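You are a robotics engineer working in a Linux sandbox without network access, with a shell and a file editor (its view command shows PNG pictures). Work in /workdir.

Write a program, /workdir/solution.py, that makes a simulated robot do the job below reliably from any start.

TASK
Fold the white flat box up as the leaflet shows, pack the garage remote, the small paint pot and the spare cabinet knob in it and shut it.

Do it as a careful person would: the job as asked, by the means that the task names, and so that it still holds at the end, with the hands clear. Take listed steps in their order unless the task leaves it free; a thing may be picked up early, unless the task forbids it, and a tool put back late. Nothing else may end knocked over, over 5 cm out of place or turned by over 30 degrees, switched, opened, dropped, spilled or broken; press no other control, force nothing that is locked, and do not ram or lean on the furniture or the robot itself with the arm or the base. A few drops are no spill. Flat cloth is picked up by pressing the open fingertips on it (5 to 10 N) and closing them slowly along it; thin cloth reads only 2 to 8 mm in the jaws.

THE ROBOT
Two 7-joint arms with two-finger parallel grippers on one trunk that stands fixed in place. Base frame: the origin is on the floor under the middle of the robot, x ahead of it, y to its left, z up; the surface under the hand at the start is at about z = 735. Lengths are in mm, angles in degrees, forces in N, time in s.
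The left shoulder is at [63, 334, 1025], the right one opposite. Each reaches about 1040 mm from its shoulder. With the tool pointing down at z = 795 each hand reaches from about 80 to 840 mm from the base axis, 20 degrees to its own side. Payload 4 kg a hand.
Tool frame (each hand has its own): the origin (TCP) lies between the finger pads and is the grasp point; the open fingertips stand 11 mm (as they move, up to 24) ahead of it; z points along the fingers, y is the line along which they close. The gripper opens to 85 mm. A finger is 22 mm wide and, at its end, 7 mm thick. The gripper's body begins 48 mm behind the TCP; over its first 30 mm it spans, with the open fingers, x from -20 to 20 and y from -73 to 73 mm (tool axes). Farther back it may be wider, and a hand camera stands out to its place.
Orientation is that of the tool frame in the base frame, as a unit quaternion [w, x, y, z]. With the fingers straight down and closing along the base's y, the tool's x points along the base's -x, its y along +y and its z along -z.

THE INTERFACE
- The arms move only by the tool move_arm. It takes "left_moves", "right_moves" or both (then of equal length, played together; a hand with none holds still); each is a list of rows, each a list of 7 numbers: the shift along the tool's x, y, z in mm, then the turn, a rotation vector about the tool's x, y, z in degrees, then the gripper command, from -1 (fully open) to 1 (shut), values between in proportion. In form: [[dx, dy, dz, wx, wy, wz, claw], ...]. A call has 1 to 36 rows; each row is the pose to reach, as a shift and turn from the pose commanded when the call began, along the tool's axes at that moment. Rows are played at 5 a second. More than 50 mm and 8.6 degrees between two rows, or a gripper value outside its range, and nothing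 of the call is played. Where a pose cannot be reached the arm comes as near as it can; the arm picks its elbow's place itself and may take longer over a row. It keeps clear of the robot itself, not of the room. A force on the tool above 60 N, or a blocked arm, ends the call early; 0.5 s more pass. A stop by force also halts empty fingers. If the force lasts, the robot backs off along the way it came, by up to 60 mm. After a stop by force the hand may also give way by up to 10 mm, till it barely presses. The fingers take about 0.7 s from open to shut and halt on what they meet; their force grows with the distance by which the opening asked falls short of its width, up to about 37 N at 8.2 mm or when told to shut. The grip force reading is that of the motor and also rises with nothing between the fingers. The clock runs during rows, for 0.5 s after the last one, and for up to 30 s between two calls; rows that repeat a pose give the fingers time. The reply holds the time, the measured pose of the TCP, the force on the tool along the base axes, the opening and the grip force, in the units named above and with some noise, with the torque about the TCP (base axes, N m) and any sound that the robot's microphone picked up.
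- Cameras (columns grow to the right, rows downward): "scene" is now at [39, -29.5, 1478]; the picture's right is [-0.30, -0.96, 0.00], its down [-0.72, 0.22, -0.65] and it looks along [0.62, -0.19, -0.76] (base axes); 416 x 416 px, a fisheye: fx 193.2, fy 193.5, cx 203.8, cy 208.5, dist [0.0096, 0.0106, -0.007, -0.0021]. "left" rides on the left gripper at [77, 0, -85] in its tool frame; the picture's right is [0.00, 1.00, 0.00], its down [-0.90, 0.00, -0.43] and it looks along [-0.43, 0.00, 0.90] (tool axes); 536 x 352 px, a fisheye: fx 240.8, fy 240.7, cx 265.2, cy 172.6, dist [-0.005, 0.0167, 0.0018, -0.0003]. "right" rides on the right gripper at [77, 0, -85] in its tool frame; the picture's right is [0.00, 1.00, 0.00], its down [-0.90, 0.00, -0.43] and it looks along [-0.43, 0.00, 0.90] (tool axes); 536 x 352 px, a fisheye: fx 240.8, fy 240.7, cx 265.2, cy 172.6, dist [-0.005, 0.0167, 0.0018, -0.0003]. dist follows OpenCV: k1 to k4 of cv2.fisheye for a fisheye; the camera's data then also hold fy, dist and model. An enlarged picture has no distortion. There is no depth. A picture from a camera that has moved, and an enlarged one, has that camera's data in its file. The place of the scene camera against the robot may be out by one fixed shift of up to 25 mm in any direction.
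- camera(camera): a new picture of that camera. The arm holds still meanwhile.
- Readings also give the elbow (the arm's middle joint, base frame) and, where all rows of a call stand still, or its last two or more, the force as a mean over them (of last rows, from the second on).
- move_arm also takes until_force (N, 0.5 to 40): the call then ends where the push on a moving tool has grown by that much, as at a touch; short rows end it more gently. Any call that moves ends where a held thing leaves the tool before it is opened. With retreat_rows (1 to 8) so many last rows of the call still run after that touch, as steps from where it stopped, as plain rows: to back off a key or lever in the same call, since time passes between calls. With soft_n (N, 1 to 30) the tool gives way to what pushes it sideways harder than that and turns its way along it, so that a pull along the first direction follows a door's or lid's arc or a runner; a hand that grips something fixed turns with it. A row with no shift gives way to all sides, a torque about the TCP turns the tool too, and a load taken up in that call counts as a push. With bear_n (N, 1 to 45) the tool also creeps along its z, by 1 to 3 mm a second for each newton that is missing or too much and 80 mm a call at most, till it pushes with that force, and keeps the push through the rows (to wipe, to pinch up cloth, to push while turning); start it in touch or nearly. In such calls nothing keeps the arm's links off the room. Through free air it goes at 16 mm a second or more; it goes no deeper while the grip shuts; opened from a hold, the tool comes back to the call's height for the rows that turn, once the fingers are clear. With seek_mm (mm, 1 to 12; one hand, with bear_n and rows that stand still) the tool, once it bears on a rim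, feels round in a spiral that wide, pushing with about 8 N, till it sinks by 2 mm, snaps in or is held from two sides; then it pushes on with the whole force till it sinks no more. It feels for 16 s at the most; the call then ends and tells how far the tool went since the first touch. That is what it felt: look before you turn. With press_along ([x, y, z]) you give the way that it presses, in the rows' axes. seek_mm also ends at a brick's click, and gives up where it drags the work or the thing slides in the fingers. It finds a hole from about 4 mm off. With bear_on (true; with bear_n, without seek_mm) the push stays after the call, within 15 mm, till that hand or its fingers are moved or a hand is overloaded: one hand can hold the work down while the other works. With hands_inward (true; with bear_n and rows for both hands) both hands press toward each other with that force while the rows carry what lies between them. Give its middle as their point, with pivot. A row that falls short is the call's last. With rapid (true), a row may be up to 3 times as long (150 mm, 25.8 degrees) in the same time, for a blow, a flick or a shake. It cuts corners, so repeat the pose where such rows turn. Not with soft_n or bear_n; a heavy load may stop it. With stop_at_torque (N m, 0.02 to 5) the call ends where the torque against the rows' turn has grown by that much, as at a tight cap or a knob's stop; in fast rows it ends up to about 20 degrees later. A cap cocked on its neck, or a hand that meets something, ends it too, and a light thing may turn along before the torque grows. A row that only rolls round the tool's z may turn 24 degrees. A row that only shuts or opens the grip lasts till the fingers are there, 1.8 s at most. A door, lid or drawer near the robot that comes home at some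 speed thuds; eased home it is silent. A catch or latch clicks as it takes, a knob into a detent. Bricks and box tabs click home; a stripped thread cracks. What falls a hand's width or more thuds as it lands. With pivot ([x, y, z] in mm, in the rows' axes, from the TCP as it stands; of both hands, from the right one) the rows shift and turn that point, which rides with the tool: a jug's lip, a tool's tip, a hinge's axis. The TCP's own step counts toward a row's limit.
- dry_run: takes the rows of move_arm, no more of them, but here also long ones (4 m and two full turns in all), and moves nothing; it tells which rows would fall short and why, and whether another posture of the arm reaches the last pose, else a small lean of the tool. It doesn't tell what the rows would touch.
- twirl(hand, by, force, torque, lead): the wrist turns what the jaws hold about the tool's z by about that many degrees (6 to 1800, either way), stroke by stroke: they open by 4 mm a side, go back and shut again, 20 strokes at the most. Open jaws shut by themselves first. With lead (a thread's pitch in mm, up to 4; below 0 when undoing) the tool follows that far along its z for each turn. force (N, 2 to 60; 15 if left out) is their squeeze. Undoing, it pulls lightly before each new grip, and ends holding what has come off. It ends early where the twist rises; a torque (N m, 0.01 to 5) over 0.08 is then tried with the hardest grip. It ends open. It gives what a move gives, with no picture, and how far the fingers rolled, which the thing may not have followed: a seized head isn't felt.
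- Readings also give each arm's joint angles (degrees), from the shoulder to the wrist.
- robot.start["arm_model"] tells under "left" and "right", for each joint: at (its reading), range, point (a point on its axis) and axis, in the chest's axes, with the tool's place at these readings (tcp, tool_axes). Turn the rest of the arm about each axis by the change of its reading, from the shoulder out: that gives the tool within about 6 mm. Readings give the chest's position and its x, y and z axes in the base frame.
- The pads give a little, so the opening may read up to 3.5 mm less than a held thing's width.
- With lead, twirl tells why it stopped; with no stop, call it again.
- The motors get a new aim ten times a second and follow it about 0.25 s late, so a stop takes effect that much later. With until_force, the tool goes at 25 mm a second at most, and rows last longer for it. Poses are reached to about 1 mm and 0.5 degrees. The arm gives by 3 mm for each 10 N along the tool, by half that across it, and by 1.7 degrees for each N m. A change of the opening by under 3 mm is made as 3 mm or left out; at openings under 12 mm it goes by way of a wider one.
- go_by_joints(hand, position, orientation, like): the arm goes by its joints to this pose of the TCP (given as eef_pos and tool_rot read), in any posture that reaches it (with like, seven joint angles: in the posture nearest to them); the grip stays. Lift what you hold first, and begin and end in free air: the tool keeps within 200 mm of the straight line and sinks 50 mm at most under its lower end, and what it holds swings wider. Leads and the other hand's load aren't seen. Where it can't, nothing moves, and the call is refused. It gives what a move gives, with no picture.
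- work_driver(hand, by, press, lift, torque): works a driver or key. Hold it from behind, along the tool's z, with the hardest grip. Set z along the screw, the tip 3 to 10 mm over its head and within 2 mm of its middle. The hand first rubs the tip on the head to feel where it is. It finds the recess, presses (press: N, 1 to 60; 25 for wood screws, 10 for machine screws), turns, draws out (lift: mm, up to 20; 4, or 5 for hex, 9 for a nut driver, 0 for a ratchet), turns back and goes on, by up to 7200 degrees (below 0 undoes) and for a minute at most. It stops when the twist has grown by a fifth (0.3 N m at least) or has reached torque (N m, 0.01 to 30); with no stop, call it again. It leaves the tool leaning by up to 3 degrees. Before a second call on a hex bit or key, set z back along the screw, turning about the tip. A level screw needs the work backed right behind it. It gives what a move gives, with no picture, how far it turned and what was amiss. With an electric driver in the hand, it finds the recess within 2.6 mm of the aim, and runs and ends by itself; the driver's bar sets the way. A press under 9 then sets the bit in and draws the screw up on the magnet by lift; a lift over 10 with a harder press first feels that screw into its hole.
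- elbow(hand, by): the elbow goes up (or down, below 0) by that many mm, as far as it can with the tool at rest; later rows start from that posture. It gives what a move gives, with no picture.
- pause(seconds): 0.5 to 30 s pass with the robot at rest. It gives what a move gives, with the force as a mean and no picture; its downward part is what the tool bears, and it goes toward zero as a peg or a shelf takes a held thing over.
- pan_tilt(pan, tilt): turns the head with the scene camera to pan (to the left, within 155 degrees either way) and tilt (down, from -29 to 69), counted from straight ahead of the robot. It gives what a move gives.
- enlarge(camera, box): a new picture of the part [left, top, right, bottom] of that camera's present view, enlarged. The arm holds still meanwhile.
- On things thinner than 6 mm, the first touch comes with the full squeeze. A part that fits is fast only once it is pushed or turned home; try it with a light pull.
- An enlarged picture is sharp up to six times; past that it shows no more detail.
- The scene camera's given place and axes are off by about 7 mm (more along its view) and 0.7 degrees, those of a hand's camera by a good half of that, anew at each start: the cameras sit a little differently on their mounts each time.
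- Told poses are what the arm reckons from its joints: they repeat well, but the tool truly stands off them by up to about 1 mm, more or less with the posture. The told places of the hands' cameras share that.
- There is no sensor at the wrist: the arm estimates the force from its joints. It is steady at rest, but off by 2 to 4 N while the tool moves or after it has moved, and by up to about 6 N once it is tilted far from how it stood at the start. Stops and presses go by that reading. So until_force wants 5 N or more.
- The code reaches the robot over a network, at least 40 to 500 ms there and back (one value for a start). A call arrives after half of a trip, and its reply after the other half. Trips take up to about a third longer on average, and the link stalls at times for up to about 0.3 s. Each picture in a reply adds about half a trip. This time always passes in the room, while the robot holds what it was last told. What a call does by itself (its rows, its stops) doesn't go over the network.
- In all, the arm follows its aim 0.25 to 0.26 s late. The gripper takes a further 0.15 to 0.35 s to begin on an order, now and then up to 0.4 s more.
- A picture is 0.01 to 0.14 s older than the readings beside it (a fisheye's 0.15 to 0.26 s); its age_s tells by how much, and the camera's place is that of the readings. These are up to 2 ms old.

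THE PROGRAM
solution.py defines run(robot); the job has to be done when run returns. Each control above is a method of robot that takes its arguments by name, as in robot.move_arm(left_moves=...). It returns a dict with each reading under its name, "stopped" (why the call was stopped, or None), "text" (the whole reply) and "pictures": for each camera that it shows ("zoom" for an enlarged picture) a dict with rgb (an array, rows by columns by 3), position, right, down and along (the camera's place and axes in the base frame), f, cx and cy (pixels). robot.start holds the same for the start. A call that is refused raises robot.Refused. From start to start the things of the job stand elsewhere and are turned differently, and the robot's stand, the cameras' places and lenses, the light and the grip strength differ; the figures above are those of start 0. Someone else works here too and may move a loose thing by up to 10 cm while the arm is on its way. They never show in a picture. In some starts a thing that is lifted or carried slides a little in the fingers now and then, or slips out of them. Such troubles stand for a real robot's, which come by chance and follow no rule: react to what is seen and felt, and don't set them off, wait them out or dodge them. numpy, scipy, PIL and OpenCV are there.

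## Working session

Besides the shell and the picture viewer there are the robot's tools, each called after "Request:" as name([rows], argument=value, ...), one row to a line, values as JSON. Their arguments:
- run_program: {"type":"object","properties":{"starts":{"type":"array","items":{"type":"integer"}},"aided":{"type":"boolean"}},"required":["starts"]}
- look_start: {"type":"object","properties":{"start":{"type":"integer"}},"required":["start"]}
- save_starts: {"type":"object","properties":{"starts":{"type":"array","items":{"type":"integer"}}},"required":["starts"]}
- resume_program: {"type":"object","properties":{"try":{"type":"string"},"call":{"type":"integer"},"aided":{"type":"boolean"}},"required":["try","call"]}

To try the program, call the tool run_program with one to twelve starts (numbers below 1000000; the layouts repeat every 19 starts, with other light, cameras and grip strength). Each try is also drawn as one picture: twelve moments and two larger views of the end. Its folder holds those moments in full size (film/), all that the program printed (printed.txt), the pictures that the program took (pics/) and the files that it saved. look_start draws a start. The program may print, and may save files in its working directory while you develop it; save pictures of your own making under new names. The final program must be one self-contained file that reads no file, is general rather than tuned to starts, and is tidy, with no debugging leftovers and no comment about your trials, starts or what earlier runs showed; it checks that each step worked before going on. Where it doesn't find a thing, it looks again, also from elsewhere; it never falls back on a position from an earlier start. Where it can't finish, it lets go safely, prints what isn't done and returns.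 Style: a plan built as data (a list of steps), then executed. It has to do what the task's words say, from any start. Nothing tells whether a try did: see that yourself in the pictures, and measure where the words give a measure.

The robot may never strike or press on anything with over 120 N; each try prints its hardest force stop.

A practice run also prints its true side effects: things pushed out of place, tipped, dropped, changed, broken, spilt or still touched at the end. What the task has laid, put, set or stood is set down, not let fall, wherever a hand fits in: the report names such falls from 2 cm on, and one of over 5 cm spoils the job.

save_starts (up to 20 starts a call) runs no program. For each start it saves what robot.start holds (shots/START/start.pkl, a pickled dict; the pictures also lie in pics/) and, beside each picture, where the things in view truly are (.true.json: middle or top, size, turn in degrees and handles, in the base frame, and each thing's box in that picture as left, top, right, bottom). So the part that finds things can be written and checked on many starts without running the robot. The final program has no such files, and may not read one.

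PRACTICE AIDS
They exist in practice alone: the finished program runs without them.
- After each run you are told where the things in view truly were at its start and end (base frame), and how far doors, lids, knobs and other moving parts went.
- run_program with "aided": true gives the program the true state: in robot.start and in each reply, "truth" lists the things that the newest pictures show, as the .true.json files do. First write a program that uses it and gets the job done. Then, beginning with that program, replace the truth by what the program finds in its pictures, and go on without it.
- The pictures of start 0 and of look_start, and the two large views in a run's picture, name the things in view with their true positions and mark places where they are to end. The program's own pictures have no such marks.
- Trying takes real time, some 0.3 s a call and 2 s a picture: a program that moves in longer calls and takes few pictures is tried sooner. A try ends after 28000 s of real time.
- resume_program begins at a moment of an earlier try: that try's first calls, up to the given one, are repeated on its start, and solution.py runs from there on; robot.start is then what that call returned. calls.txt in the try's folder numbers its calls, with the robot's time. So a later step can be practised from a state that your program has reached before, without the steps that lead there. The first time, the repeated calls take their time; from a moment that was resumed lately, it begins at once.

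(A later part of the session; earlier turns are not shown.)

View /workdir/v/a.png

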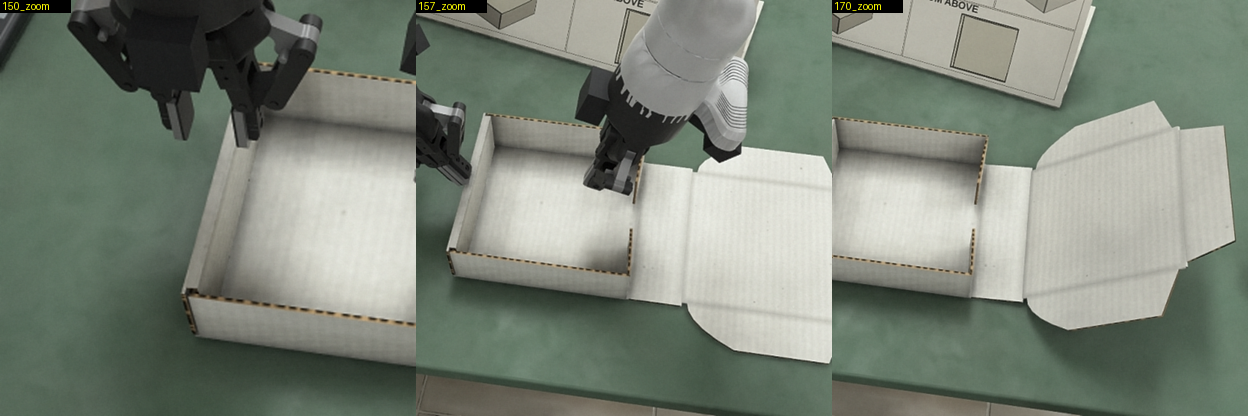

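```bash
cd /workdir && ls
```

```text
arm.py
dev.py
e1.py
e10.py
e2.py
e3.py
e4.py
e5.py
e6.py
e7.py
e8.py
e9.py
keypts.json
last.sh
lib.py
mk.sh
mont.py
pics
runs
shots
solution.py
start0
true_poses.npy
v
```

```bash
cd /workdir && cat lib.py && cat e10.py && cat mk.sh last.sh
```

```text
import numpy as np, json, pickle, cv2, re
from scipy.spatial.transform import Rotation as Rot
A=np.array
RESUME=None
_log=open('log.txt','a')
def log(*a):
    print(*a,file=_log); _log.flush()
def unit(v):
    v=np.asarray(v,float); return v/np.linalg.norm(v)
def rot(axis,deg):
    return Rot.from_rotvec(unit(axis)*np.radians(deg)).as_matrix()
X,Y,Z=np.eye(3)
def sind(a): return np.sin(np.radians(a))
def cosd(a): return np.cos(np.radians(a))
def tipz(gap):
    return 11+np.sqrt(57.5**2-(gap/2-5.5)**2)-44.0
def down(cam_deg, lean=0, lean_dir=0):
    """Tool pointing down, camera toward azimuth cam_deg, wrist leaning toward azimuth lean_dir."""
    x=A([cosd(cam_deg),sind(cam_deg),0]); z=-Z
    R=np.c_[x,np.cross(z,x),z]
    return rot([-sind(lean_dir),cosd(lean_dir),0],lean)@R
class Pose:
    def __init__(s,p,R,gap): s.p=A(p,float); s.R=R; s.gap=float(gap)
    def shifted(s,d): return Pose(s.p+A(d),s.R,s.gap)
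    def grip(s,g): return Pose(s.p,s.R,g)
def between(a,b,t):
    w=Rot.from_matrix(a.R.T@b.R).as_rotvec()
    return Pose(a.p+(b.p-a.p)*t,a.R@Rot.from_rotvec(w*t).as_matrix(),a.gap+(b.gap-a.gap)*t)
def nsteps(a,b,mm,deg):
    return max(1,int(np.ceil(max(np.linalg.norm(b.p-a.p)/mm,np.degrees(Rot.from_matrix(a.R.T@b.R).magnitude())/deg)-1e-6)))
class Rig:
    def __init__(s,robot):
        s.robot=robot; s.r=robot.start; s.cmd={}; s.n=0; s.T={}
        for h in ('left','right'): s.cmd[h]=s.meas(h)
        s.note(s.r,0); s.hist={}; s.keep={}
        if RESUME:
            s.n=RESUME['n']; s.keep=RESUME.get('keep',{})
            for h in ('left','right'): p,R,gp=RESUME[h]; s.cmd[h]=Pose(p,A(R),gp)
    def save(s):
        s.hist[s.n]={'n':s.n,'keep':dict(s.keep),**{h:[c.p.tolist(),c.R.tolist(),c.gap] for h,c in s.cmd.items()}}
        with open('state.jsonl','a') as f: f.write(json.dumps(s.hist[s.n])+'\n')
    def meas(s,h):
        q=s.r[h+'_tool_rot']
        return Pose(s.r[h+'_eef_pos'],Rot.from_quat([*q[1:],q[0]]).as_matrix(),min(85,max(0,s.r[h+'_finger_gap'])))
    def force(s,h): return A(s.r[h+'_contact_force'])
    def note(s,r,k=1):
        s.n+=k
        if 'left_eef_pos' in r: s.r=r
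        s.fresh=set()
        for t in r.get('truth') or []:
            n=t['name'].replace('white flat box ','').replace('white flat ','')
            s.T[n]=t; s.fresh.add(n)
        return r
    def call(s,name,**kw):
        s.save()
        return s.note(getattr(s.robot,name)(**kw))
    def sync(s,h):
        m=s.meas(h); s.cmd[h]=Pose(m.p,m.R,s.cmd[h].gap)
    def rows(s,h,poses):
        c=s.cmd[h]
        return [[*map(float,c.R.T@(q.p-c.p)),*map(float,Rot.from_matrix(c.R.T@q.R).as_rotvec(degrees=True)),float(np.clip(1-q.gap/42.5,-1,1))] for q in poses]
    def move(s,left=None,right=None,mm=40,deg=8,**kw):
        way={h:(w if isinstance(w,list) else [w]) for h,w in (('left',left),('right',right)) if w is not None}
        n=max(map(len,way.values()))
        dense={h:[] for h in way}; last={h:s.cmd[h] for h in way}
        for i in range(n):
            nxt={h:w[min(i,len(w)-1)] for h,w in way.items()}
            k=max(nsteps(last[h],nxt[h],mm,deg) for h in way)
            for h in way: dense[h]+=[between(last[h],nxt[h],(j+1)/k) for j in range(k)]
            last=nxt
        N=len(next(iter(dense.values()))); i=0
        while i<N:
            k=1
            while k<36 and i+k<N and all(nsteps(s.cmd[h],d[i+k],1e9,160)==1 for h,d in dense.items()): k+=1
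            part={h:d[i:i+k] for h,d in dense.items()}
            r=s.call('move_arm',**{h+'_moves':s.rows(h,d) for h,d in part.items()},**kw)
            for h,d in part.items(): s.cmd[h]=d[-1]
            ex=s.extra(r)
            if ex: log('   #',s.n,ex)
            if r['stopped']:
                was=dict(s.cmd)
                for h in s.cmd: s.sync(h)
                if 'left the tool' in r['text']:
                    k=i+int(re.search(r'row (\d+)',r['text']).group(1))
                    rest={h:dense[h][min(k,N-1):] if h in dense else [was[h]] for h in s.cmd}
                    return s.move(**rest,mm=mm,deg=deg,**kw)
                return r
            if 'short by' in r['text']:
                for h in dense:
                    if h+' hand out of reach' in r['text'] or len(dense)>1: s.sync(h)
                return r
            i+=k
        return r
    def posture(s,h,P,like):
        q=Rot.from_matrix(P.R).as_quat()
        r=s.call('go_by_joints',hand=h,position=P.p.tolist(),orientation=[float(q[3]),*map(float,q[:3])],like=like)
        s.sync(h); ex=s.extra(r)
        if ex: log('   #',s.n,ex)
    def extra(s,r):
        skip=('stops so far','t:','left_','right_','chest','head pan','left joints allow','right joints allow')
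        return ' | '.join(l for l in r['text'].split('\n') if not l.startswith(skip))
    def pic(s,cam,box=None):
        r=s.call('camera',camera=cam) if box is None else s.call('enlarge',camera=cam,box=[int(b) for b in box])
        return r['pictures'][cam if box is None else 'zoom']
def project(cam,P):
    d=np.asarray(P,float)-cam['position']
    x,y,z=d@cam['right'],d@cam['down'],d@cam['along']
    if cam.get('model')=='fisheye':
        r=np.hypot(x,y)+1e-9; t=np.arctan2(r,z); k=cam['dist']; t2=t*t
        g=t*(1+t2*(k[0]+t2*(k[1]+t2*(k[2]+t2*k[3]))))/r
    else: g=1/np.maximum(z,1e-6)
    return np.stack([cam['cx']+cam['f']*x*g,cam['cy']+cam.get('fy',cam['f'])*y*g],-1)
class Frame:
    def __init__(s,x,y,th,z=735.): s.o=A([x,y,z],float); s.th=th; s.R=rot(Z,th)
    def pt(s,p): return s.o+A(p,float)@s.R.T
    def loc(s,p): return (A(p,float)-s.o)@s.R
    def tip(s,p,R,gap=0,at=(0,0,0)):
        """Pose that puts the point `at` (tool axes, from the middle of the fingertips' end) at p."""
        R=s.R@R
        return Pose(s.pt(p)-R@(A(at)+Z*tipz(gap)),R,gap)
SH={'left side':'Ls','right side':'Rs','left front ear':'Lf','right front ear':'Rf','left back ear':'Lb','right back ear':'Rb','front wall':'FW','wall top':'WT','inner wall':'IW','back wall':'BW','lid':'Lid','lid flap':'Fl','left lid wing':'Lw','right lid wing':'Rw'}
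_seen={}
def fmt(v,d=1): return ','.join(f'{x:.{d}f}' for x in v)
def status(g,B,tag='',hands='',tip=False):
    o=f"[{g.n}] {tag}"
    for h in ('left','right'):
        if h[0] not in hands: continue
        m=g.meas(h); e=(m.p-g.cmd[h].p)@B.R
        o+=f" {h[0].upper()}:"+(f"tip({fmt(B.loc(m.p+m.R@Z*tipz(m.gap)))}) g{m.gap} " if tip else '')+f"e({fmt(e)}) F({fmt(g.force(h)@B.R)})"
    for k,v in SH.items():
        if k in g.fresh:
            a=round(g.T[k]['now'])
            if a!=_seen.get(k,0): o+=f" {v}={a}"; _seen[k]=a
    if 'box' in g.fresh:
        b=g.T['box']; t=f" box({fmt(b['centre'],0)}) y{b['yaw']:.0f} t{b['tilt']}"
        if t!=_seen.get('box'): o+=t; _seen['box']=t
    log(o)
def zoom_at(g,cam,c,P,half):
    u,v=project(c,P)
    hy=half*(1 if cam=='scene' else 352/536)
    return g.pic(cam,[u-half,v-hy,u+half,v+hy])
def true_frame(start):
    p=np.load('/workdir/true_poses.npy')[start]
    return Frame(p[0],p[1],np.degrees(p[2]))
def sub(B,x,y,deg):
    p=B.pt([x,y,0]); return Frame(p[0],p[1],B.th+deg,p[2])
def boxframe(g,B=None):
    """dev: box frame from the truth"""
    b=g.T['box']; th=b['yaw']%360-180
    ds=[]
    for n,t in g.T.items():
        if n in g.fresh and n in ('front wall','back wall'): ds.append((A(t['pivot'][:2]),1 if n=='front wall' else -1))
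    if len(ds)==2:
        d=sum(p*s for p,s in ds); t2=np.degrees(np.arctan2(-d[0],d[1])); th=(th+t2)/2
    return Frame(*b['centre'][:2],th)
def go(g,h,w,**kw): return g.move(**{h:w},**kw)
def tip_of(g,h,at=(0,0,0)):
    m=g.meas(h); return m.p+m.R@(A(at)+Z*tipz(g.cmd[h].gap))
def lowest(R,gap):
    """Height of the fingertips' middle above their lowest corner."""
    return 11*abs(R[2,0])+(gap/2+6.5)*abs(R[2,1])
def hold(g,h,B,xy,R,gap=0,newtons=32,against=(0,0),z=2.8,via=70):
    z0=z+lowest(R,gap)
    go(g,h,B.tip([*xy,via],R,gap)); go(g,h,B.tip([*xy,z0+4],R,gap),mm=15); f0=g.force(h)
    go(g,h,B.tip([*xy,z0-3],R,gap),mm=3)
    want=B.R@A([*against,newtons])
    for i in range(3):
        miss=want-(g.force(h)-f0)
        if i and np.abs(miss).max()<2: break
        go(g,h,g.cmd[h].shifted(-miss*A([.6,.6,.47])),mm=4)
    log(f'   hold {h} F',fmt((g.force(h)-f0)@B.R),'e',fmt((g.meas(h).p-g.cmd[h].p)@B.R))
def unhold(g,h,up=70):
    m=g.meas(h); c=g.cmd[h]
    go(g,h,[Pose(m.p+Z*2,c.R,c.gap)],mm=5); go(g,h,[Pose(m.p+Z*up,c.R,c.gap)],mm=25)
class Edge:
    """Finger poses at a panel's edge; frame E has its origin under the hinge and x toward the blank's middle."""
    def __init__(s,E,L,flip=False,first=1,gap=46,y=0): s.E=E; s.L=L; s.flip=flip; s.first=first; s.gap=gap; s.b=gap/2+6; s.y=y
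    def at(s,f): return (11,-f*s.first*s.b,0) if s.flip else (-11,f*s.first*s.b,0)
    def pose(s,x,z,yaw=0,roll=0,lean=0,f=0):
        R=rot(Z,yaw*s.first)@rot(X,roll*s.first)@down(0 if s.flip else 180,lean,180)
        return s.E.tip([x,s.y+f*s.first*s.b,z],R,s.gap,s.at(f))
    def arc(s,a,d=14,lean=None,L=None):
        L=L or s.L
        lean=np.clip(75-a,-15,20) if lean is None else lean
        m=max(a,90-lean)
        return s.pose(-L*cosd(a)-1.4*sind(a)+d*cosd(m),1.4+L*sind(a)-1.4*cosd(a)-d*sind(m),0,0,lean,0)
def catch(g,h,e,push=11):
    P=e.pose; L=e.L
    go(g,h,P(-L-8,70,-5,0,1,1)); go(g,h,P(-L-8,5,-5,0,1,1),mm=20); go(g,h,[P(-L-8,-1,-5,0,1,1),P(-L-5,-1,-5,0,1,1)],mm=3); f0=g.force(h)
    x=-L+6
    for i in range(3):
        go(g,h,P(x,-1,-5,0,1,1),mm=3); F=-((g.force(h)-f0)@e.E.R)[0]
        edge=e.E.loc(tip_of(g,h,e.at(1)))
        log(f'   press x{x+L:.1f} F{F:.1f} edge',fmt(edge+[L,0,0]))
        if F>push-1.5: break
        x+=(push-F)*1.1
    go(g,h,[P(x,5,-5,3,1,1),P(x,10,-5,7,3,1),P(x,10,0,7,3,1),P(x,3,4,7,3,-1)],mm=3,deg=3)
    log('   caught F',fmt((g.force(h)-f0)@e.E.R),'e',fmt((g.meas(h).p-g.cmd[h].p)@e.E.R))
    return x
def raise_panel(g,h,e,x,top,d=14):
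    P=e.pose; k=e.L/53.6
    w=[P(x+dx*k,z*k,4*(1-i/7),7*(1-i/7),lean,-1) for i,(dx,z,lean) in enumerate(((0,8,8),(1,13,14),(2,18,20),(4,23,20),(7,27,20),(10,30,20),(13,33,20)))]
    go(g,h,w+[e.arc(a,d) for a in range(70,top+1,5)],mm=6)


SHOULDER={'left':A([63,334]),'right':A([63,-334])}
def wrap(a): return (a+180)%360-180
def heading(v): return np.degrees(np.arctan2(v[1],v[0]))
def swing_twist(R):
    n=np.cross(-Z,R[:,2]); sw=n/max(np.linalg.norm(n),1e-9)*np.arccos(np.clip(-R[2,2],-1,1))
    return sw,heading(Rot.from_rotvec(-sw).apply(R[:,0]))
def route(g,h,goal,over=110):
    """Up, across (rolling the way the wrist allows) and down."""
    c=g.cmd[h]; top=735+over
    a=A([*c.p[:2],max(c.p[2],top)]); b=A([*goal.p[:2],max(goal.p[2],top)])
    (s0,t0),(s1,t1)=swing_twist(c.R),swing_twist(goal.R)
    radial=lambda P: heading((P.p-300*P.R[:,2])[:2]-SHOULDER[h])
    sgn=-1 if h=='left' else 1; j=g.r[h+'_joint angles'][6]
    d=min((wrap(t1-t0)+k for k in (-360,0,360)),key=lambda d:abs(j+sgn*(d-wrap(radial(goal)-radial(c)))))
    return [Pose(a,c.R,c.gap)]+[Pose(a+(b-a)*t,Rot.from_rotvec(s0+(s1-s0)*t).as_matrix()@down(t0+d*t),c.gap+(goal.gap-c.gap)*t) for t in (.25,.5,.75,1)]+[goal]
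def travel(g,over=110,**goals):
    return g.move(**{h:route(g,h,P,over) for h,P in goals.items()},mm=45)
HOME={'left':Pose([400,330,960],down(0),46),'right':Pose([400,-330,960],down(0),46)}
def ready(g):
    travel(g,250,**HOME)
    for h in HOME: g.posture(h,HOME[h],[0,15,0,100,0,65,0])
def hold(g,h,B,xy,R,gap=0,newtons=32,against=(0,0),z=2.8):
    z0=z+lowest(R,gap)
    travel(g,**{h:B.tip([*xy,z0+25],R,gap)}); go(g,h,B.tip([*xy,z0+4],R,gap),mm=10); f0=g.force(h)
    go(g,h,B.tip([*xy,z0-3],R,gap),mm=3)
    want=B.R@A([*against,newtons])
    for i in range(3):
        miss=want-(g.force(h)-f0)
        if i and np.abs(miss).max()<2: break
        go(g,h,g.cmd[h].shifted(-miss*A([.6,.6,.47])),mm=4)
    log(f'   hold {h} F',fmt((g.force(h)-f0)@B.R),'e',fmt((g.meas(h).p-g.cmd[h].p)@B.R))
def catch(g,h,e,push=11):
    P=e.pose; L=e.L
    travel(g,**{h:P(-L-8,25,-5,0,1,1)}); go(g,h,[P(-L-8,5,-5,0,1,1)],mm=10); go(g,h,[P(-L-8,-1,-5,0,1,1),P(-L-5,-1,-5,0,1,1)],mm=3); f0=g.force(h)
    x=-L+push*.5
    for i in range(3):
        go(g,h,P(x,-1,-5,0,1,1),mm=3); F=-((g.force(h)-f0)@e.E.R)[0]
        edge=e.E.loc(tip_of(g,h,e.at(1)))
        log(f'   press x{x+L:.1f} F{F:.1f} edge',fmt(edge+[L,0,0]))
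        if F>push-1.5: break
        x+=(push-F)*1.1
    go(g,h,[P(x,5,-5,3,1,1),P(x,10,-5,7,3,1),P(x,10,0,7,3,1),P(x,3,4,7,3,-1)],mm=3,deg=3)
    log('   caught F',fmt((g.force(h)-f0)@e.E.R),'e',fmt((g.meas(h).p-g.cmd[h].p)@e.E.R))
    return x
def drag(g,B,T,pl=(0,60),pr=(0,-250)):
    RL=down(20,15,90); RR=down(-20,15,270)
    P=lambda F,xy,R,z: Frame(*F.pt([*xy,0])[:2],0).tip([0,0,z+lowest(R,0)],R,0)
    travel(g,left=P(B,pl,RL,30),right=P(B,pr,RR,30)); g.move(left=P(B,pl,RL,7),right=P(B,pr,RR,7),mm=15)
    g.move(left=P(B,pl,RL,-1.5),right=P(B,pr,RR,-1.5),mm=3)
    Fs=[Frame(*(B.o+(T.o-B.o)*t)[:2],B.th+(T.th-B.th)*t) for t in np.linspace(0,1,7)[1:]]
    g.move(left=[P(F,pl,RL,-1.5) for F in Fs],right=[P(F,pr,RR,-1.5) for F in Fs],mm=10); status(g,B,'dragged','lr')
    ml,mr=g.meas('left'),g.meas('right')
    g.move(left=[Pose(ml.p+Z*k,RL,0) for k in (2,60)],right=[Pose(mr.p+Z*k,RR,0) for k in (2,60)],mm=15)
def see(g,B,at=(0,0,20),half=45):
    if 'sc' not in g.__dict__: g.sc=g.pic('scene')
    return zoom_at(g,'scene',g.sc,B.pt(at),half)

def catch(g,h,e,push=11,L=None):
    P=e.pose; L=L or e.L; tip=lambda: e.E.loc(tip_of(g,h,e.at(1)))
    travel(g,**{h:P(-L-8,25,-5,0,1,1)}); go(g,h,[P(-L-8,4,-5,0,1,1)],mm=10); f0=g.force(h)
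    go(g,h,[P(-L-8,-3,-5,0,1,1)],mm=3); z0=tip()[2]; log(f'   table z{z0:.1f} F',fmt((g.force(h)-f0)@e.E.R))
    x=-L+push*.4; z=z0-2.5
    for i in range(4):
        go(g,h,P(x,z,-5,0,1,1),mm=3); F=(g.force(h)-f0)@e.E.R
        log(f'   press x{x+L:.1f} z{z:.1f} F',fmt(F),'edge',fmt(tip()+[L,0,0]))
        if -F[0]>push-1.5: break
        x+=min(5,(push+F[0])*1.1); z-=max(0,tip()[2]-z0)*2
    go(g,h,[P(x,z0+5,-5,3,1,1),P(x,z0+10,-5,7,3,1),P(x,z0+10,0,7,3,1),P(x,z0+3,4,7,3,-1)],mm=3,deg=3)
    log('   caught F',fmt((g.force(h)-f0)@e.E.R),'e',fmt((g.meas(h).p-g.cmd[h].p)@e.E.R))
    return x
def under(e,x):
    k=53.6/e.L
    return [e.pose(x+dx*k,z,4*(1-i/7),7*(1-i/7),lean,-1) for i,(dx,z,lean) in enumerate(((0,8,8),(1,13,14),(2,18,20),(4,23,20),(7,27,20),(10,30,20),(13,33,20)))]
def sides(g,top=152,wait=10):
    B=boxframe(g); hold(g,'right',B,(0,-50),down(270,30,270),40,32,(-3,0))
    for sx in (-1,1):
        B=boxframe(g)
        e=Edge(sub(B,sx*86.4,0,90+sx*90),53.6,flip=True,first=sx,y=sx*21)
        x=catch(g,'left',e); status(g,B,'caught')
        g.move(left=under(e,x),mm=6); status(g,B,'raised','l')
        e.E=sub(boxframe(g),sx*86.4,0,90+sx*90); w=[]
        for a in range(top-80,top+1,5):
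            e.y=-sx*np.interp(a,[70,105],[-21,40]); w.append(e.arc(a))
        g.move(left=w,mm=8); status(g,B,'over','lr'); g.call('pause',seconds=wait); status(g,B,'held')
        g.move(left=[e.arc(a) for a in range(top-10,55,-10)],mm=12); status(g,B,'released','r')
        g.move(left=g.cmd['left'].shifted([0,0,70])); see(g,B); status(g,B,'up')
    unhold(g,'right')
def ear_pose(B,sx,sy,e,gap,z=30,r=36,out=0):
    d=A([-sx*sind(e),sy*cosd(e),0]); az=heading(-sx*d)
    return B.tip(A([sx*(86.4+out),sy*88.2,z])+r*d,down(az),gap)
def ear(g,h,sx,sy,top=152):
    B=boxframe(g); P=lambda *a,**k: ear_pose(B,sx,sy,*a,**k)
    travel(g,**{h:P(0,60,70,out=14)}); go(g,h,P(0,60,out=14),mm=12)
    go(g,h,[P(0,20,out=5),P(0,0),P(0,0),P(0,0)],mm=12); status(g,B,f'pinched gap {g.r[h+"_finger_gap"]} {g.r[h+"_grip_force"]}',h[0])
    go(g,h,[P(e,0) for e in range(0,top+1,4)],deg=8)
    go(g,h,[P(e,0) for e in range(top,89,-8)]+[P(90,20),P(90,30),P(90,30),P(90,30,90)],mm=20); status(g,B,'   rel')

def ear(g,h,sx,sy,top=152,wait=0,r=44,z=26):
    B=boxframe(g); P=lambda e,gap,z=z,out=0: ear_pose(B,sx,sy,e,gap,z,r,out)
    travel(g,**{h:P(0,70,70,out=17)}); go(g,h,P(0,70,out=17),mm=12)
    go(g,h,[P(0,20,out=5),P(0,0),P(0,0),P(0,0)],mm=12); status(g,B,f'pinched gap {g.r[h+"_finger_gap"]} {g.r[h+"_grip_force"]}',h[0])
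    go(g,h,[P(e,0) for e in np.linspace(0,top,30)],deg=8); status(g,B,'   top',h[0])
    if wait: g.call('pause',seconds=wait)
    go(g,h,[P(e,0) for e in np.linspace(top,95,10)]+[P(95,20),P(95,30),P(95,30),P(95,30,90)],mm=20); status(g,B,'   rel')
def strip(fw,wt,iw,rho):
    """(y,z) of the inner wall's outer face, rho from its crease"""
    a,b,c=fw,fw+wt,fw+wt+iw; u=lambda t:A([cosd(t),sind(t)])
    return A([91.6,1.4])+53*u(a)+6.9*u(b)+rho*u(c)+1.4*u(c-90)
def front_up(g):
    h='left'; B=boxframe(g); hold(g,'right',B,(0,-40),down(270,18,270),0,25); B=boxframe(g)
    e=Edge(sub(B,0,91.6,-90),111.1,gap=30)
    x=catch(g,h,e,6); status(g,B,'caught')
    g.move(left=under(e,x),mm=6); status(g,B,'raised','l')
    g.move(left=[e.arc(a,16) for a in range(30,76,5)],mm=8); status(g,B,'75','l')
    def stick(y,z,turn,gap=0):
        R=down(90-turn); w=11*abs(R[1,0])+(gap/2+7)*abs(R[1,1])
        return B.tip([0,y+w,z],R,gap)
    y75=91.6+95*cosd(75)+2
    g.move(left=[stick(y75,92,0),stick(y75,92,0)]+[stick(y75,92,t) for t in range(15,91,15)],deg=8)
    g.move(left=[stick(91.6+95*cosd(a)+1.4,95*sind(a),90) for a in (80,85,90)],mm=6); status(g,B,'90','l')

def under(e,x):
    k=53.6/e.L
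    return [e.pose(x+dx*k,z,4*(1-i/7),7*(1-i/7),lean,-1) for i,(dx,z,lean) in enumerate(((0,6,9),(1,10,16),(2.5,14,22),(4,18,22),(6,21,22),(9,23,22),(12,24,22)))]
def sides(g,top=160,wait=15):
    B=boxframe(g); hold(g,'right',B,(0,-50),down(270,30,270),40,32,(-3,0))
    for sx in (-1,1):
        B=boxframe(g)
        e=Edge(sub(B,sx*86.4,0,90+sx*90),53.6,flip=True,first=sx,y=sx*21)
        x=catch(g,'left',e,12); status(g,B,'caught')
        g.move(left=under(e,x),mm=6); status(g,B,'raised','l')
        e.E=sub(boxframe(g),sx*86.4,0,90+sx*90); w=[]
        for a in range(55,top+1,5):
            e.y=-sx*np.interp(a,[70,105],[-21,40]); w.append(e.arc(a,np.interp(a,[90,130],[18,14])))
        g.move(left=w[:4],mm=8); status(g,B,'70','l')
        g.move(left=w[4:],mm=8); status(g,B,'over','lr'); g.call('pause',seconds=wait); status(g,B,'held')
        g.move(left=[e.arc(a) for a in range(top-10,55,-10)],mm=12); status(g,B,'released','r')
        g.move(left=g.cmd['left'].shifted([0,0,70])); see(g,B); status(g,B,'up')
    unhold(g,'right')
def roll_in(g):
    B=boxframe(g); h='left'
    def stick(q,rho=26,gap=0,dz=-3):
        y,z=strip(*q,rho); return B.tip([0,y+7+gap/2,z+dz],down(0),gap)
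    g.move(left=stick((91,10,9),34),mm=5)
    for w in (((91,25,10),(91,42,10)),((90,55,10),(89,68,10)),((88,80,10),(88,90,12))):
        g.move(left=[stick(q) for q in w],mm=4); status(g,B,f'{w[-1]}','l')
    g.move(left=[stick((87,80,8),36,gap=k,dz=0) for k in (0,14,30,45,54,54,54)],mm=20); status(g,B,'opened','l')
    def strad(q,rho=36,dz=-2.5):
        yi,z=strip(*q,rho); yo=93+54*cosd(q[0])+np.interp(z,[40,54],[0,6])
        return B.tip([0,(yi+yo)/2,z+dz],down(0),yo-yi)
    for w,rho,dz in ((((88,86,16),(88,88,26)),38,-2.5),(((88,88,36),(88,88,46)),42,-2.5),(((89,88,56),(89,88,64)),46,-1),(((89,84,74),(90,80,84)),46,1)):
        g.move(left=[strad(q,rho,dz) for q in w]+[strad(w[-1],rho,dz)]*2,mm=4); status(g,B,f'{w[-1]} gap {g.r["left_finger_gap"]} {g.r["left_grip_force"]}','l')
    log('before pinch',g.n)
    P=strad((90,74,106),46,5).grip(0)
    g.move(left=[P]*5); status(g,B,f'pinch gap {g.r["left_finger_gap"]} {g.r["left_grip_force"]}','l')
    for i in range(5):
        if g.r["left_finger_gap"]<12: break
        g.call('pause',seconds=5); status(g,B,f'pinch gap {g.r["left_finger_gap"]} {g.r["left_grip_force"]}','l')
    g.move(left=[P.shifted([0,0,-12])]+[P.grip(30)]*4+[P.grip(30).shifted([0,0,80])],mm=20); unhold(g,'right'); see(g,B,(0,90,40),30); status(g,B,'front done')

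def lid_axes(a,b):
    return A([0,-91.6-53*cosd(a),1.4+53*sind(a)]),A([0,-cosd(a+b),sind(a+b)]),A([0,sind(a+b),cosd(a+b)])
def tool(x,z): return np.c_[x,np.cross(z,x),z]
def ang(g,n): return g.T[n]['now']
def lid_up(g):
    h='right'; B=boxframe(g)
    e=Edge(sub(B,0,-91.6,90),271.9,gap=30)
    x=catch(g,h,e,5); status(g,B,'caught')
    g.move(right=under(e,x),mm=6); status(g,B,'raised','r')
    g.move(right=[e.arc(a,18) for a in range(12,31,3)],mm=12); status(g,B,'30','r')
    g.move(right=[e.arc(a,22) for a in range(35,101,5)],mm=16); status(g,B,'100','r')
    g.call('pause',seconds=5)
    g.move(right=[e.arc(a,22) for a in range(95,34,-5)],mm=25); status(g,B,'back','r')
    g.move(right=g.cmd[h].shifted([0,-50,20])); see(g,B,(0,-150,80),50); status(g,B,'lid rests')
def wing(g,sx,top=100):
    B=boxframe(g); a,b=ang(g,'back wall'),ang(g,'lid'); H,u,n=lid_axes(a,b)
    def P(e,gap,s=134):
        w=sx*X*cosd(e)+n*sind(e); return B.tip(H+sx*82*X+s*u+26*w,tool(sx*w,-u),gap)
    travel(g,260,right=P(0,60,240)); g.move(right=[P(0,60)]+[P(0,0)]*5,mm=20); status(g,B,f'wing pinched {g.r["right_finger_gap"]}','r')
    g.move(right=[P(e,0) for e in np.linspace(0,top,20)]); status(g,B,'wing top','r')
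    g.move(right=[P(e,0) for e in np.linspace(top,55,6)]+[P(55,24)]*3+[P(55,24,240)],mm=20); status(g,B,'wing rel')
def flap(g,top=130):
    B=boxframe(g); a,b=ang(g,'back wall'),ang(g,'lid')
    def P(f,gap,a=a,r=20):
        H,u,n=lid_axes(a,b); d=u*cosd(f)+n*sind(f); return B.tip(H+172.9*u+r*d,tool(X,-d),gap)
    g.move(right=[P(0,60,r=70),P(0,60)]+[P(0,0)]*5,mm=20); status(g,B,f'flap pinched {g.r["right_finger_gap"]}','r')
    A_=lambda f: np.interp(f,[40,top],[a,20])
    g.move(right=[P(f,0,A_(f)) for f in np.linspace(0,top,30)]); status(g,B,'flap top','r'); log(g.r['right_joint angles'])
    g.move(right=[P(f,0,np.interp(f,[68,top],[a,20])) for f in np.linspace(top,68,10)]+[P(68,30)]*3+[P(68,30,r=90)],mm=20); status(g,B,'flap rel')

def tray(g):
    B=boxframe(g)
    travel(g,left=B.tip([-70,150,120],down(0),46))
    sides(g,155,25); log('sides done',g.n)
    hold(g,'right',boxframe(g),(0,-200),down(270,20,270),0,15)
    ear(g,'left',-1,1,164,8); ear(g,'left',1,1,164,8); unhold(g,'right'); 
    hold(g,'left',boxframe(g),(0,150),down(90,20,90),0,15)
    ear(g,'right',-1,-1,166,15); ear(g,'right',1,-1,166,15); unhold(g,'left'); see(g,boxframe(g)); status(g,B,'ears done')
    front_up(g); roll_in(g)
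def run(robot):
    g=Rig(robot); B=boxframe(g)
    g.call('pan_tilt',pan=8,tilt=58)
    ready(g)
    drag(g,B,Frame(450,100,0)); see(g,B); status(g,B,'after drag')
    tray(g)
    hold(g,'left',boxframe(g),(0,92),down(0,30,90),0,25,z=55.8); see(g,B,(0,-100,20),50); status(g,B,'seated')
    lid_up(g); log('lid up',g.n)
    if ang(g,'back wall')<30: return g.save()
    wing(g,-1); wing(g,1); see(g,boxframe(g),(0,-150,80),50); flap(g); travel(g,250,right=HOME['right']); see(g,boxframe(g),(0,-150,80),50); status(g,boxframe(g),'end')
    g.save()
#!/bin/bash
cd /workdir
cat lib.py $1 > solution.py
if [ -n "$2" ]; then python3 - $2 $3 <<'P'
import sys,json,glob
d=glob.glob(f'runs/{sys.argv[1]}*')[0]
st=[json.loads(l) for l in open(d+'/state.jsonl')]
st=[s for s in st if s['n']==int(sys.argv[2])][-1]
open('solution.py','a').write(f'\nRESUME={st!r}\n')
P
fi
#!/bin/bash
ls -d /workdir/runs/* | sort -V | tail -${1:-1} | head -1
```

```bash
cd /workdir && D=$(./last.sh); echo $D; tail -40 $D/log.txt | cut -c1-220; ls $D $D/pics | head -60; cat dev.py; cat mont.py
```

```text
/workdir/runs/024_start0
[78] pinched gap 3.2 31.4 R:e(-0.7,-0.1,-0.1) F(-2.1,0.2,1.4) Rs=90 Rb=0 BW=0
[80]    top R:e(6.3,-2.4,0.6) F(6.9,0.2,0.4) Rs=88 Rb=156 box(459,102,737) y-180 t0
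[82]    rel Rb=93 FW=-1 box(458,102,737) y-180 t0
[85] pinched gap 2.9 31.7 R:e(0.1,-0.6,0.1) F(-2.0,-0.9,-0.5) Ls=90 Lb=0
[87]    top R:e(-5.2,-0.7,0.6) F(-5.7,-1.8,2.8) Ls=88 Lb=157 FW=0 box(459,103,736) y179 t0
[89]    rel Ls=87 Lb=94 FW=-1 box(460,103,737) y179 t0
[92] ears done box(459,103,737) y180 t0
   hold right F -1.8,-1.4,24.6 e 3.6,4.0,15.6
   table z-0.3 F -0.6,0.1,3.3
   press x2.4 z-2.8 F -3.7,0.9,4.1 edge 0.1,21.2,-0.2
   press x4.9 z-3.2 F -8.6,0.3,4.3 edge 0.2,21.2,-0.2
   caught F -6.5,1.2,-0.9 e -3.6,0.3,1.3
[104] caught FW=3 WT=2 IW=2 box(459,103,736) y180 t0
[105] raised L:e(-0.4,3.2,1.4) F(-1.2,6.2,-0.9) FW=10 WT=7 IW=7
[106] 75 L:e(-0.2,-0.5,1.5) F(-0.0,3.2,-0.7) FW=67 WT=8 IW=8
[108] 90 L:e(-0.6,-0.3,1.0) F(-0.5,2.7,-2.1) FW=88 WT=5 IW=5
[110] (91, 42, 10) L:e(-0.6,-0.0,3.2) F(0.1,3.1,4.3) FW=91 WT=36 IW=13
[111] (89, 68, 10) L:e(-0.4,-2.5,3.4) F(-1.8,-0.3,4.7) FW=90 WT=62 IW=12
[112] (88, 90, 12) L:e(-0.5,-2.4,4.3) F(-1.5,-0.9,6.5) Ls=89 Rs=89 Lf=94 FW=89 WT=88
[113] opened L:e(-0.3,-0.8,2.1) F(0.1,-1.2,1.5) Ls=87 Rs=88 Lf=93 FW=85 WT=80 IW=6
[114] (88, 88, 26) gap 45.6 1.3 L:e(-0.5,-1.1,3.0) F(0.4,0.3,4.6) Ls=92 Rs=90 Lf=98 Rf=94 FW=91 WT=94 IW=14
[115] (88, 88, 46) gap 42.0 0.7 L:e(0.0,-1.6,2.7) F(0.2,-0.2,3.4) Ls=91 Lf=93 Rf=93 FW=90 WT=98 IW=31
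[116] (89, 88, 64) gap 32.8 1.9 L:e(-0.2,-1.6,3.1) F(-0.6,-0.1,3.2) Lf=92 Rf=92 IW=48
[117] (90, 80, 84) gap 24.4 8.6 L:e(-0.2,-0.8,2.9) F(0.4,-1.3,4.2) Rf=91 WT=97 IW=61
before pinch 117
[118] pinch gap 9.2 34.1 L:e(-0.2,0.7,2.2) F(2.5,2.0,2.6) Ls=88 Rs=89 Lf=90 Rf=90 WT=72 IW=108
[122] front done Ls=89 WT=79 IW=100 box(459,103,737) y180 t0
   # 126 heard: click, click
   hold left F -0.7,1.4,23.5 e 2.8,0.3,10.0
[128] seated Lf=91 WT=80 IW=99 box(459,103,736) y180 t0
   table z-0.0 F -0.0,0.3,5.9
   press x2.0 z-2.5 F -7.6,-1.2,7.5 edge -3.4,20.6,-0.2
   caught F -4.6,0.8,-0.9 e -3.9,0.3,-0.3
[133] caught Lid=2 box(459,99,737) y180 t0
[134] raised R:e(0.9,-3.0,0.1) F(-0.9,-6.3,0.6) Rf=91 Lid=5
[135] 30 R:e(-0.5,-0.7,0.1) F(-1.0,-1.7,0.1) Lid=16 Fl=3 box(458,96,738) y180 t0
[136] 100 R:e(-0.7,-0.4,0.4) F(-2.3,0.1,0.1) Lf=90 Rf=90 Lid=83 Fl=2 box(459,88,762) y180 t16
[138] back R:e(-0.5,-0.4,0.0) F(-0.2,-0.0,0.2) Lid=34 Fl=1 box(459,95,742) y180 t3
[140] lid rests box(459,96,736) y180 t0
lid up 140
/workdir/runs/024_start0:
calls.txt
film
film.png
log.txt
pics
printed.txt
solution.py
state.jsonl

/workdir/runs/024_start0/pics:
000_left.json
000_left.png
000_right.json
000_right.png
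000_scene.json
000_scene.png
014_scene.json
014_scene.png
015_zoom.json
015_zoom.png
041_zoom.json
041_zoom.png
060_zoom.json
060_zoom.png
117_zoom.json
117_zoom.png
150_zoom.json
150_zoom.png
157_zoom.json
157_zoom.png
170_zoom.json
170_zoom.png
import os
_c=os.getcwd(); os.chdir('/tmp')
exec(open('/workdir/lib.py').read())
os.chdir(_c)
from PIL import Image
def loadpic(f):
    c=json.load(open(f[:-4]+'.json'))
    for k in ('position','right','down','along','dist'):
        if k in c: c[k]=A(c[k])
    c['rgb']=A(Image.open(f).convert('RGB')); return c
def rectify(c,B,x0,x1,y0,y1,z,s):
    yy,xx=np.meshgrid(np.arange(y0,y1,1/s),np.arange(x0,x1,1/s))
    uv=project(c,B.pt(np.stack([xx,yy,0*xx+z],-1))).astype(np.float32)
    return cv2.remap(c['rgb'],uv[...,0],uv[...,1],cv2.INTER_CUBIC)
import sys,glob
from PIL import Image,ImageDraw
# usage: mont.py cols scale files...
n=int(sys.argv[1]);sc=float(sys.argv[2]);fs=sys.argv[3:]
ims=[Image.open(f).convert('RGB') for f in fs]
w=int(max(i.width for i in ims)*sc);h=int(max(i.height for i in ims)*sc)
M=Image.new('RGB',(w*n,h*((len(ims)+n-1)//n)))
for i,(f,im) in enumerate(zip(fs,ims)):
    im=im.resize((int(im.width*sc),int(im.height*sc)),Image.LANCZOS)
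    d=ImageDraw.Draw(im);d.rectangle([0,0,70,12],fill='black');d.text((2,0),f.split('/')[-1][:-4],fill='yellow')
    M.paste(im,(w*(i%n),h*(i//n)))
M.save('/workdir/v/a.png')
```

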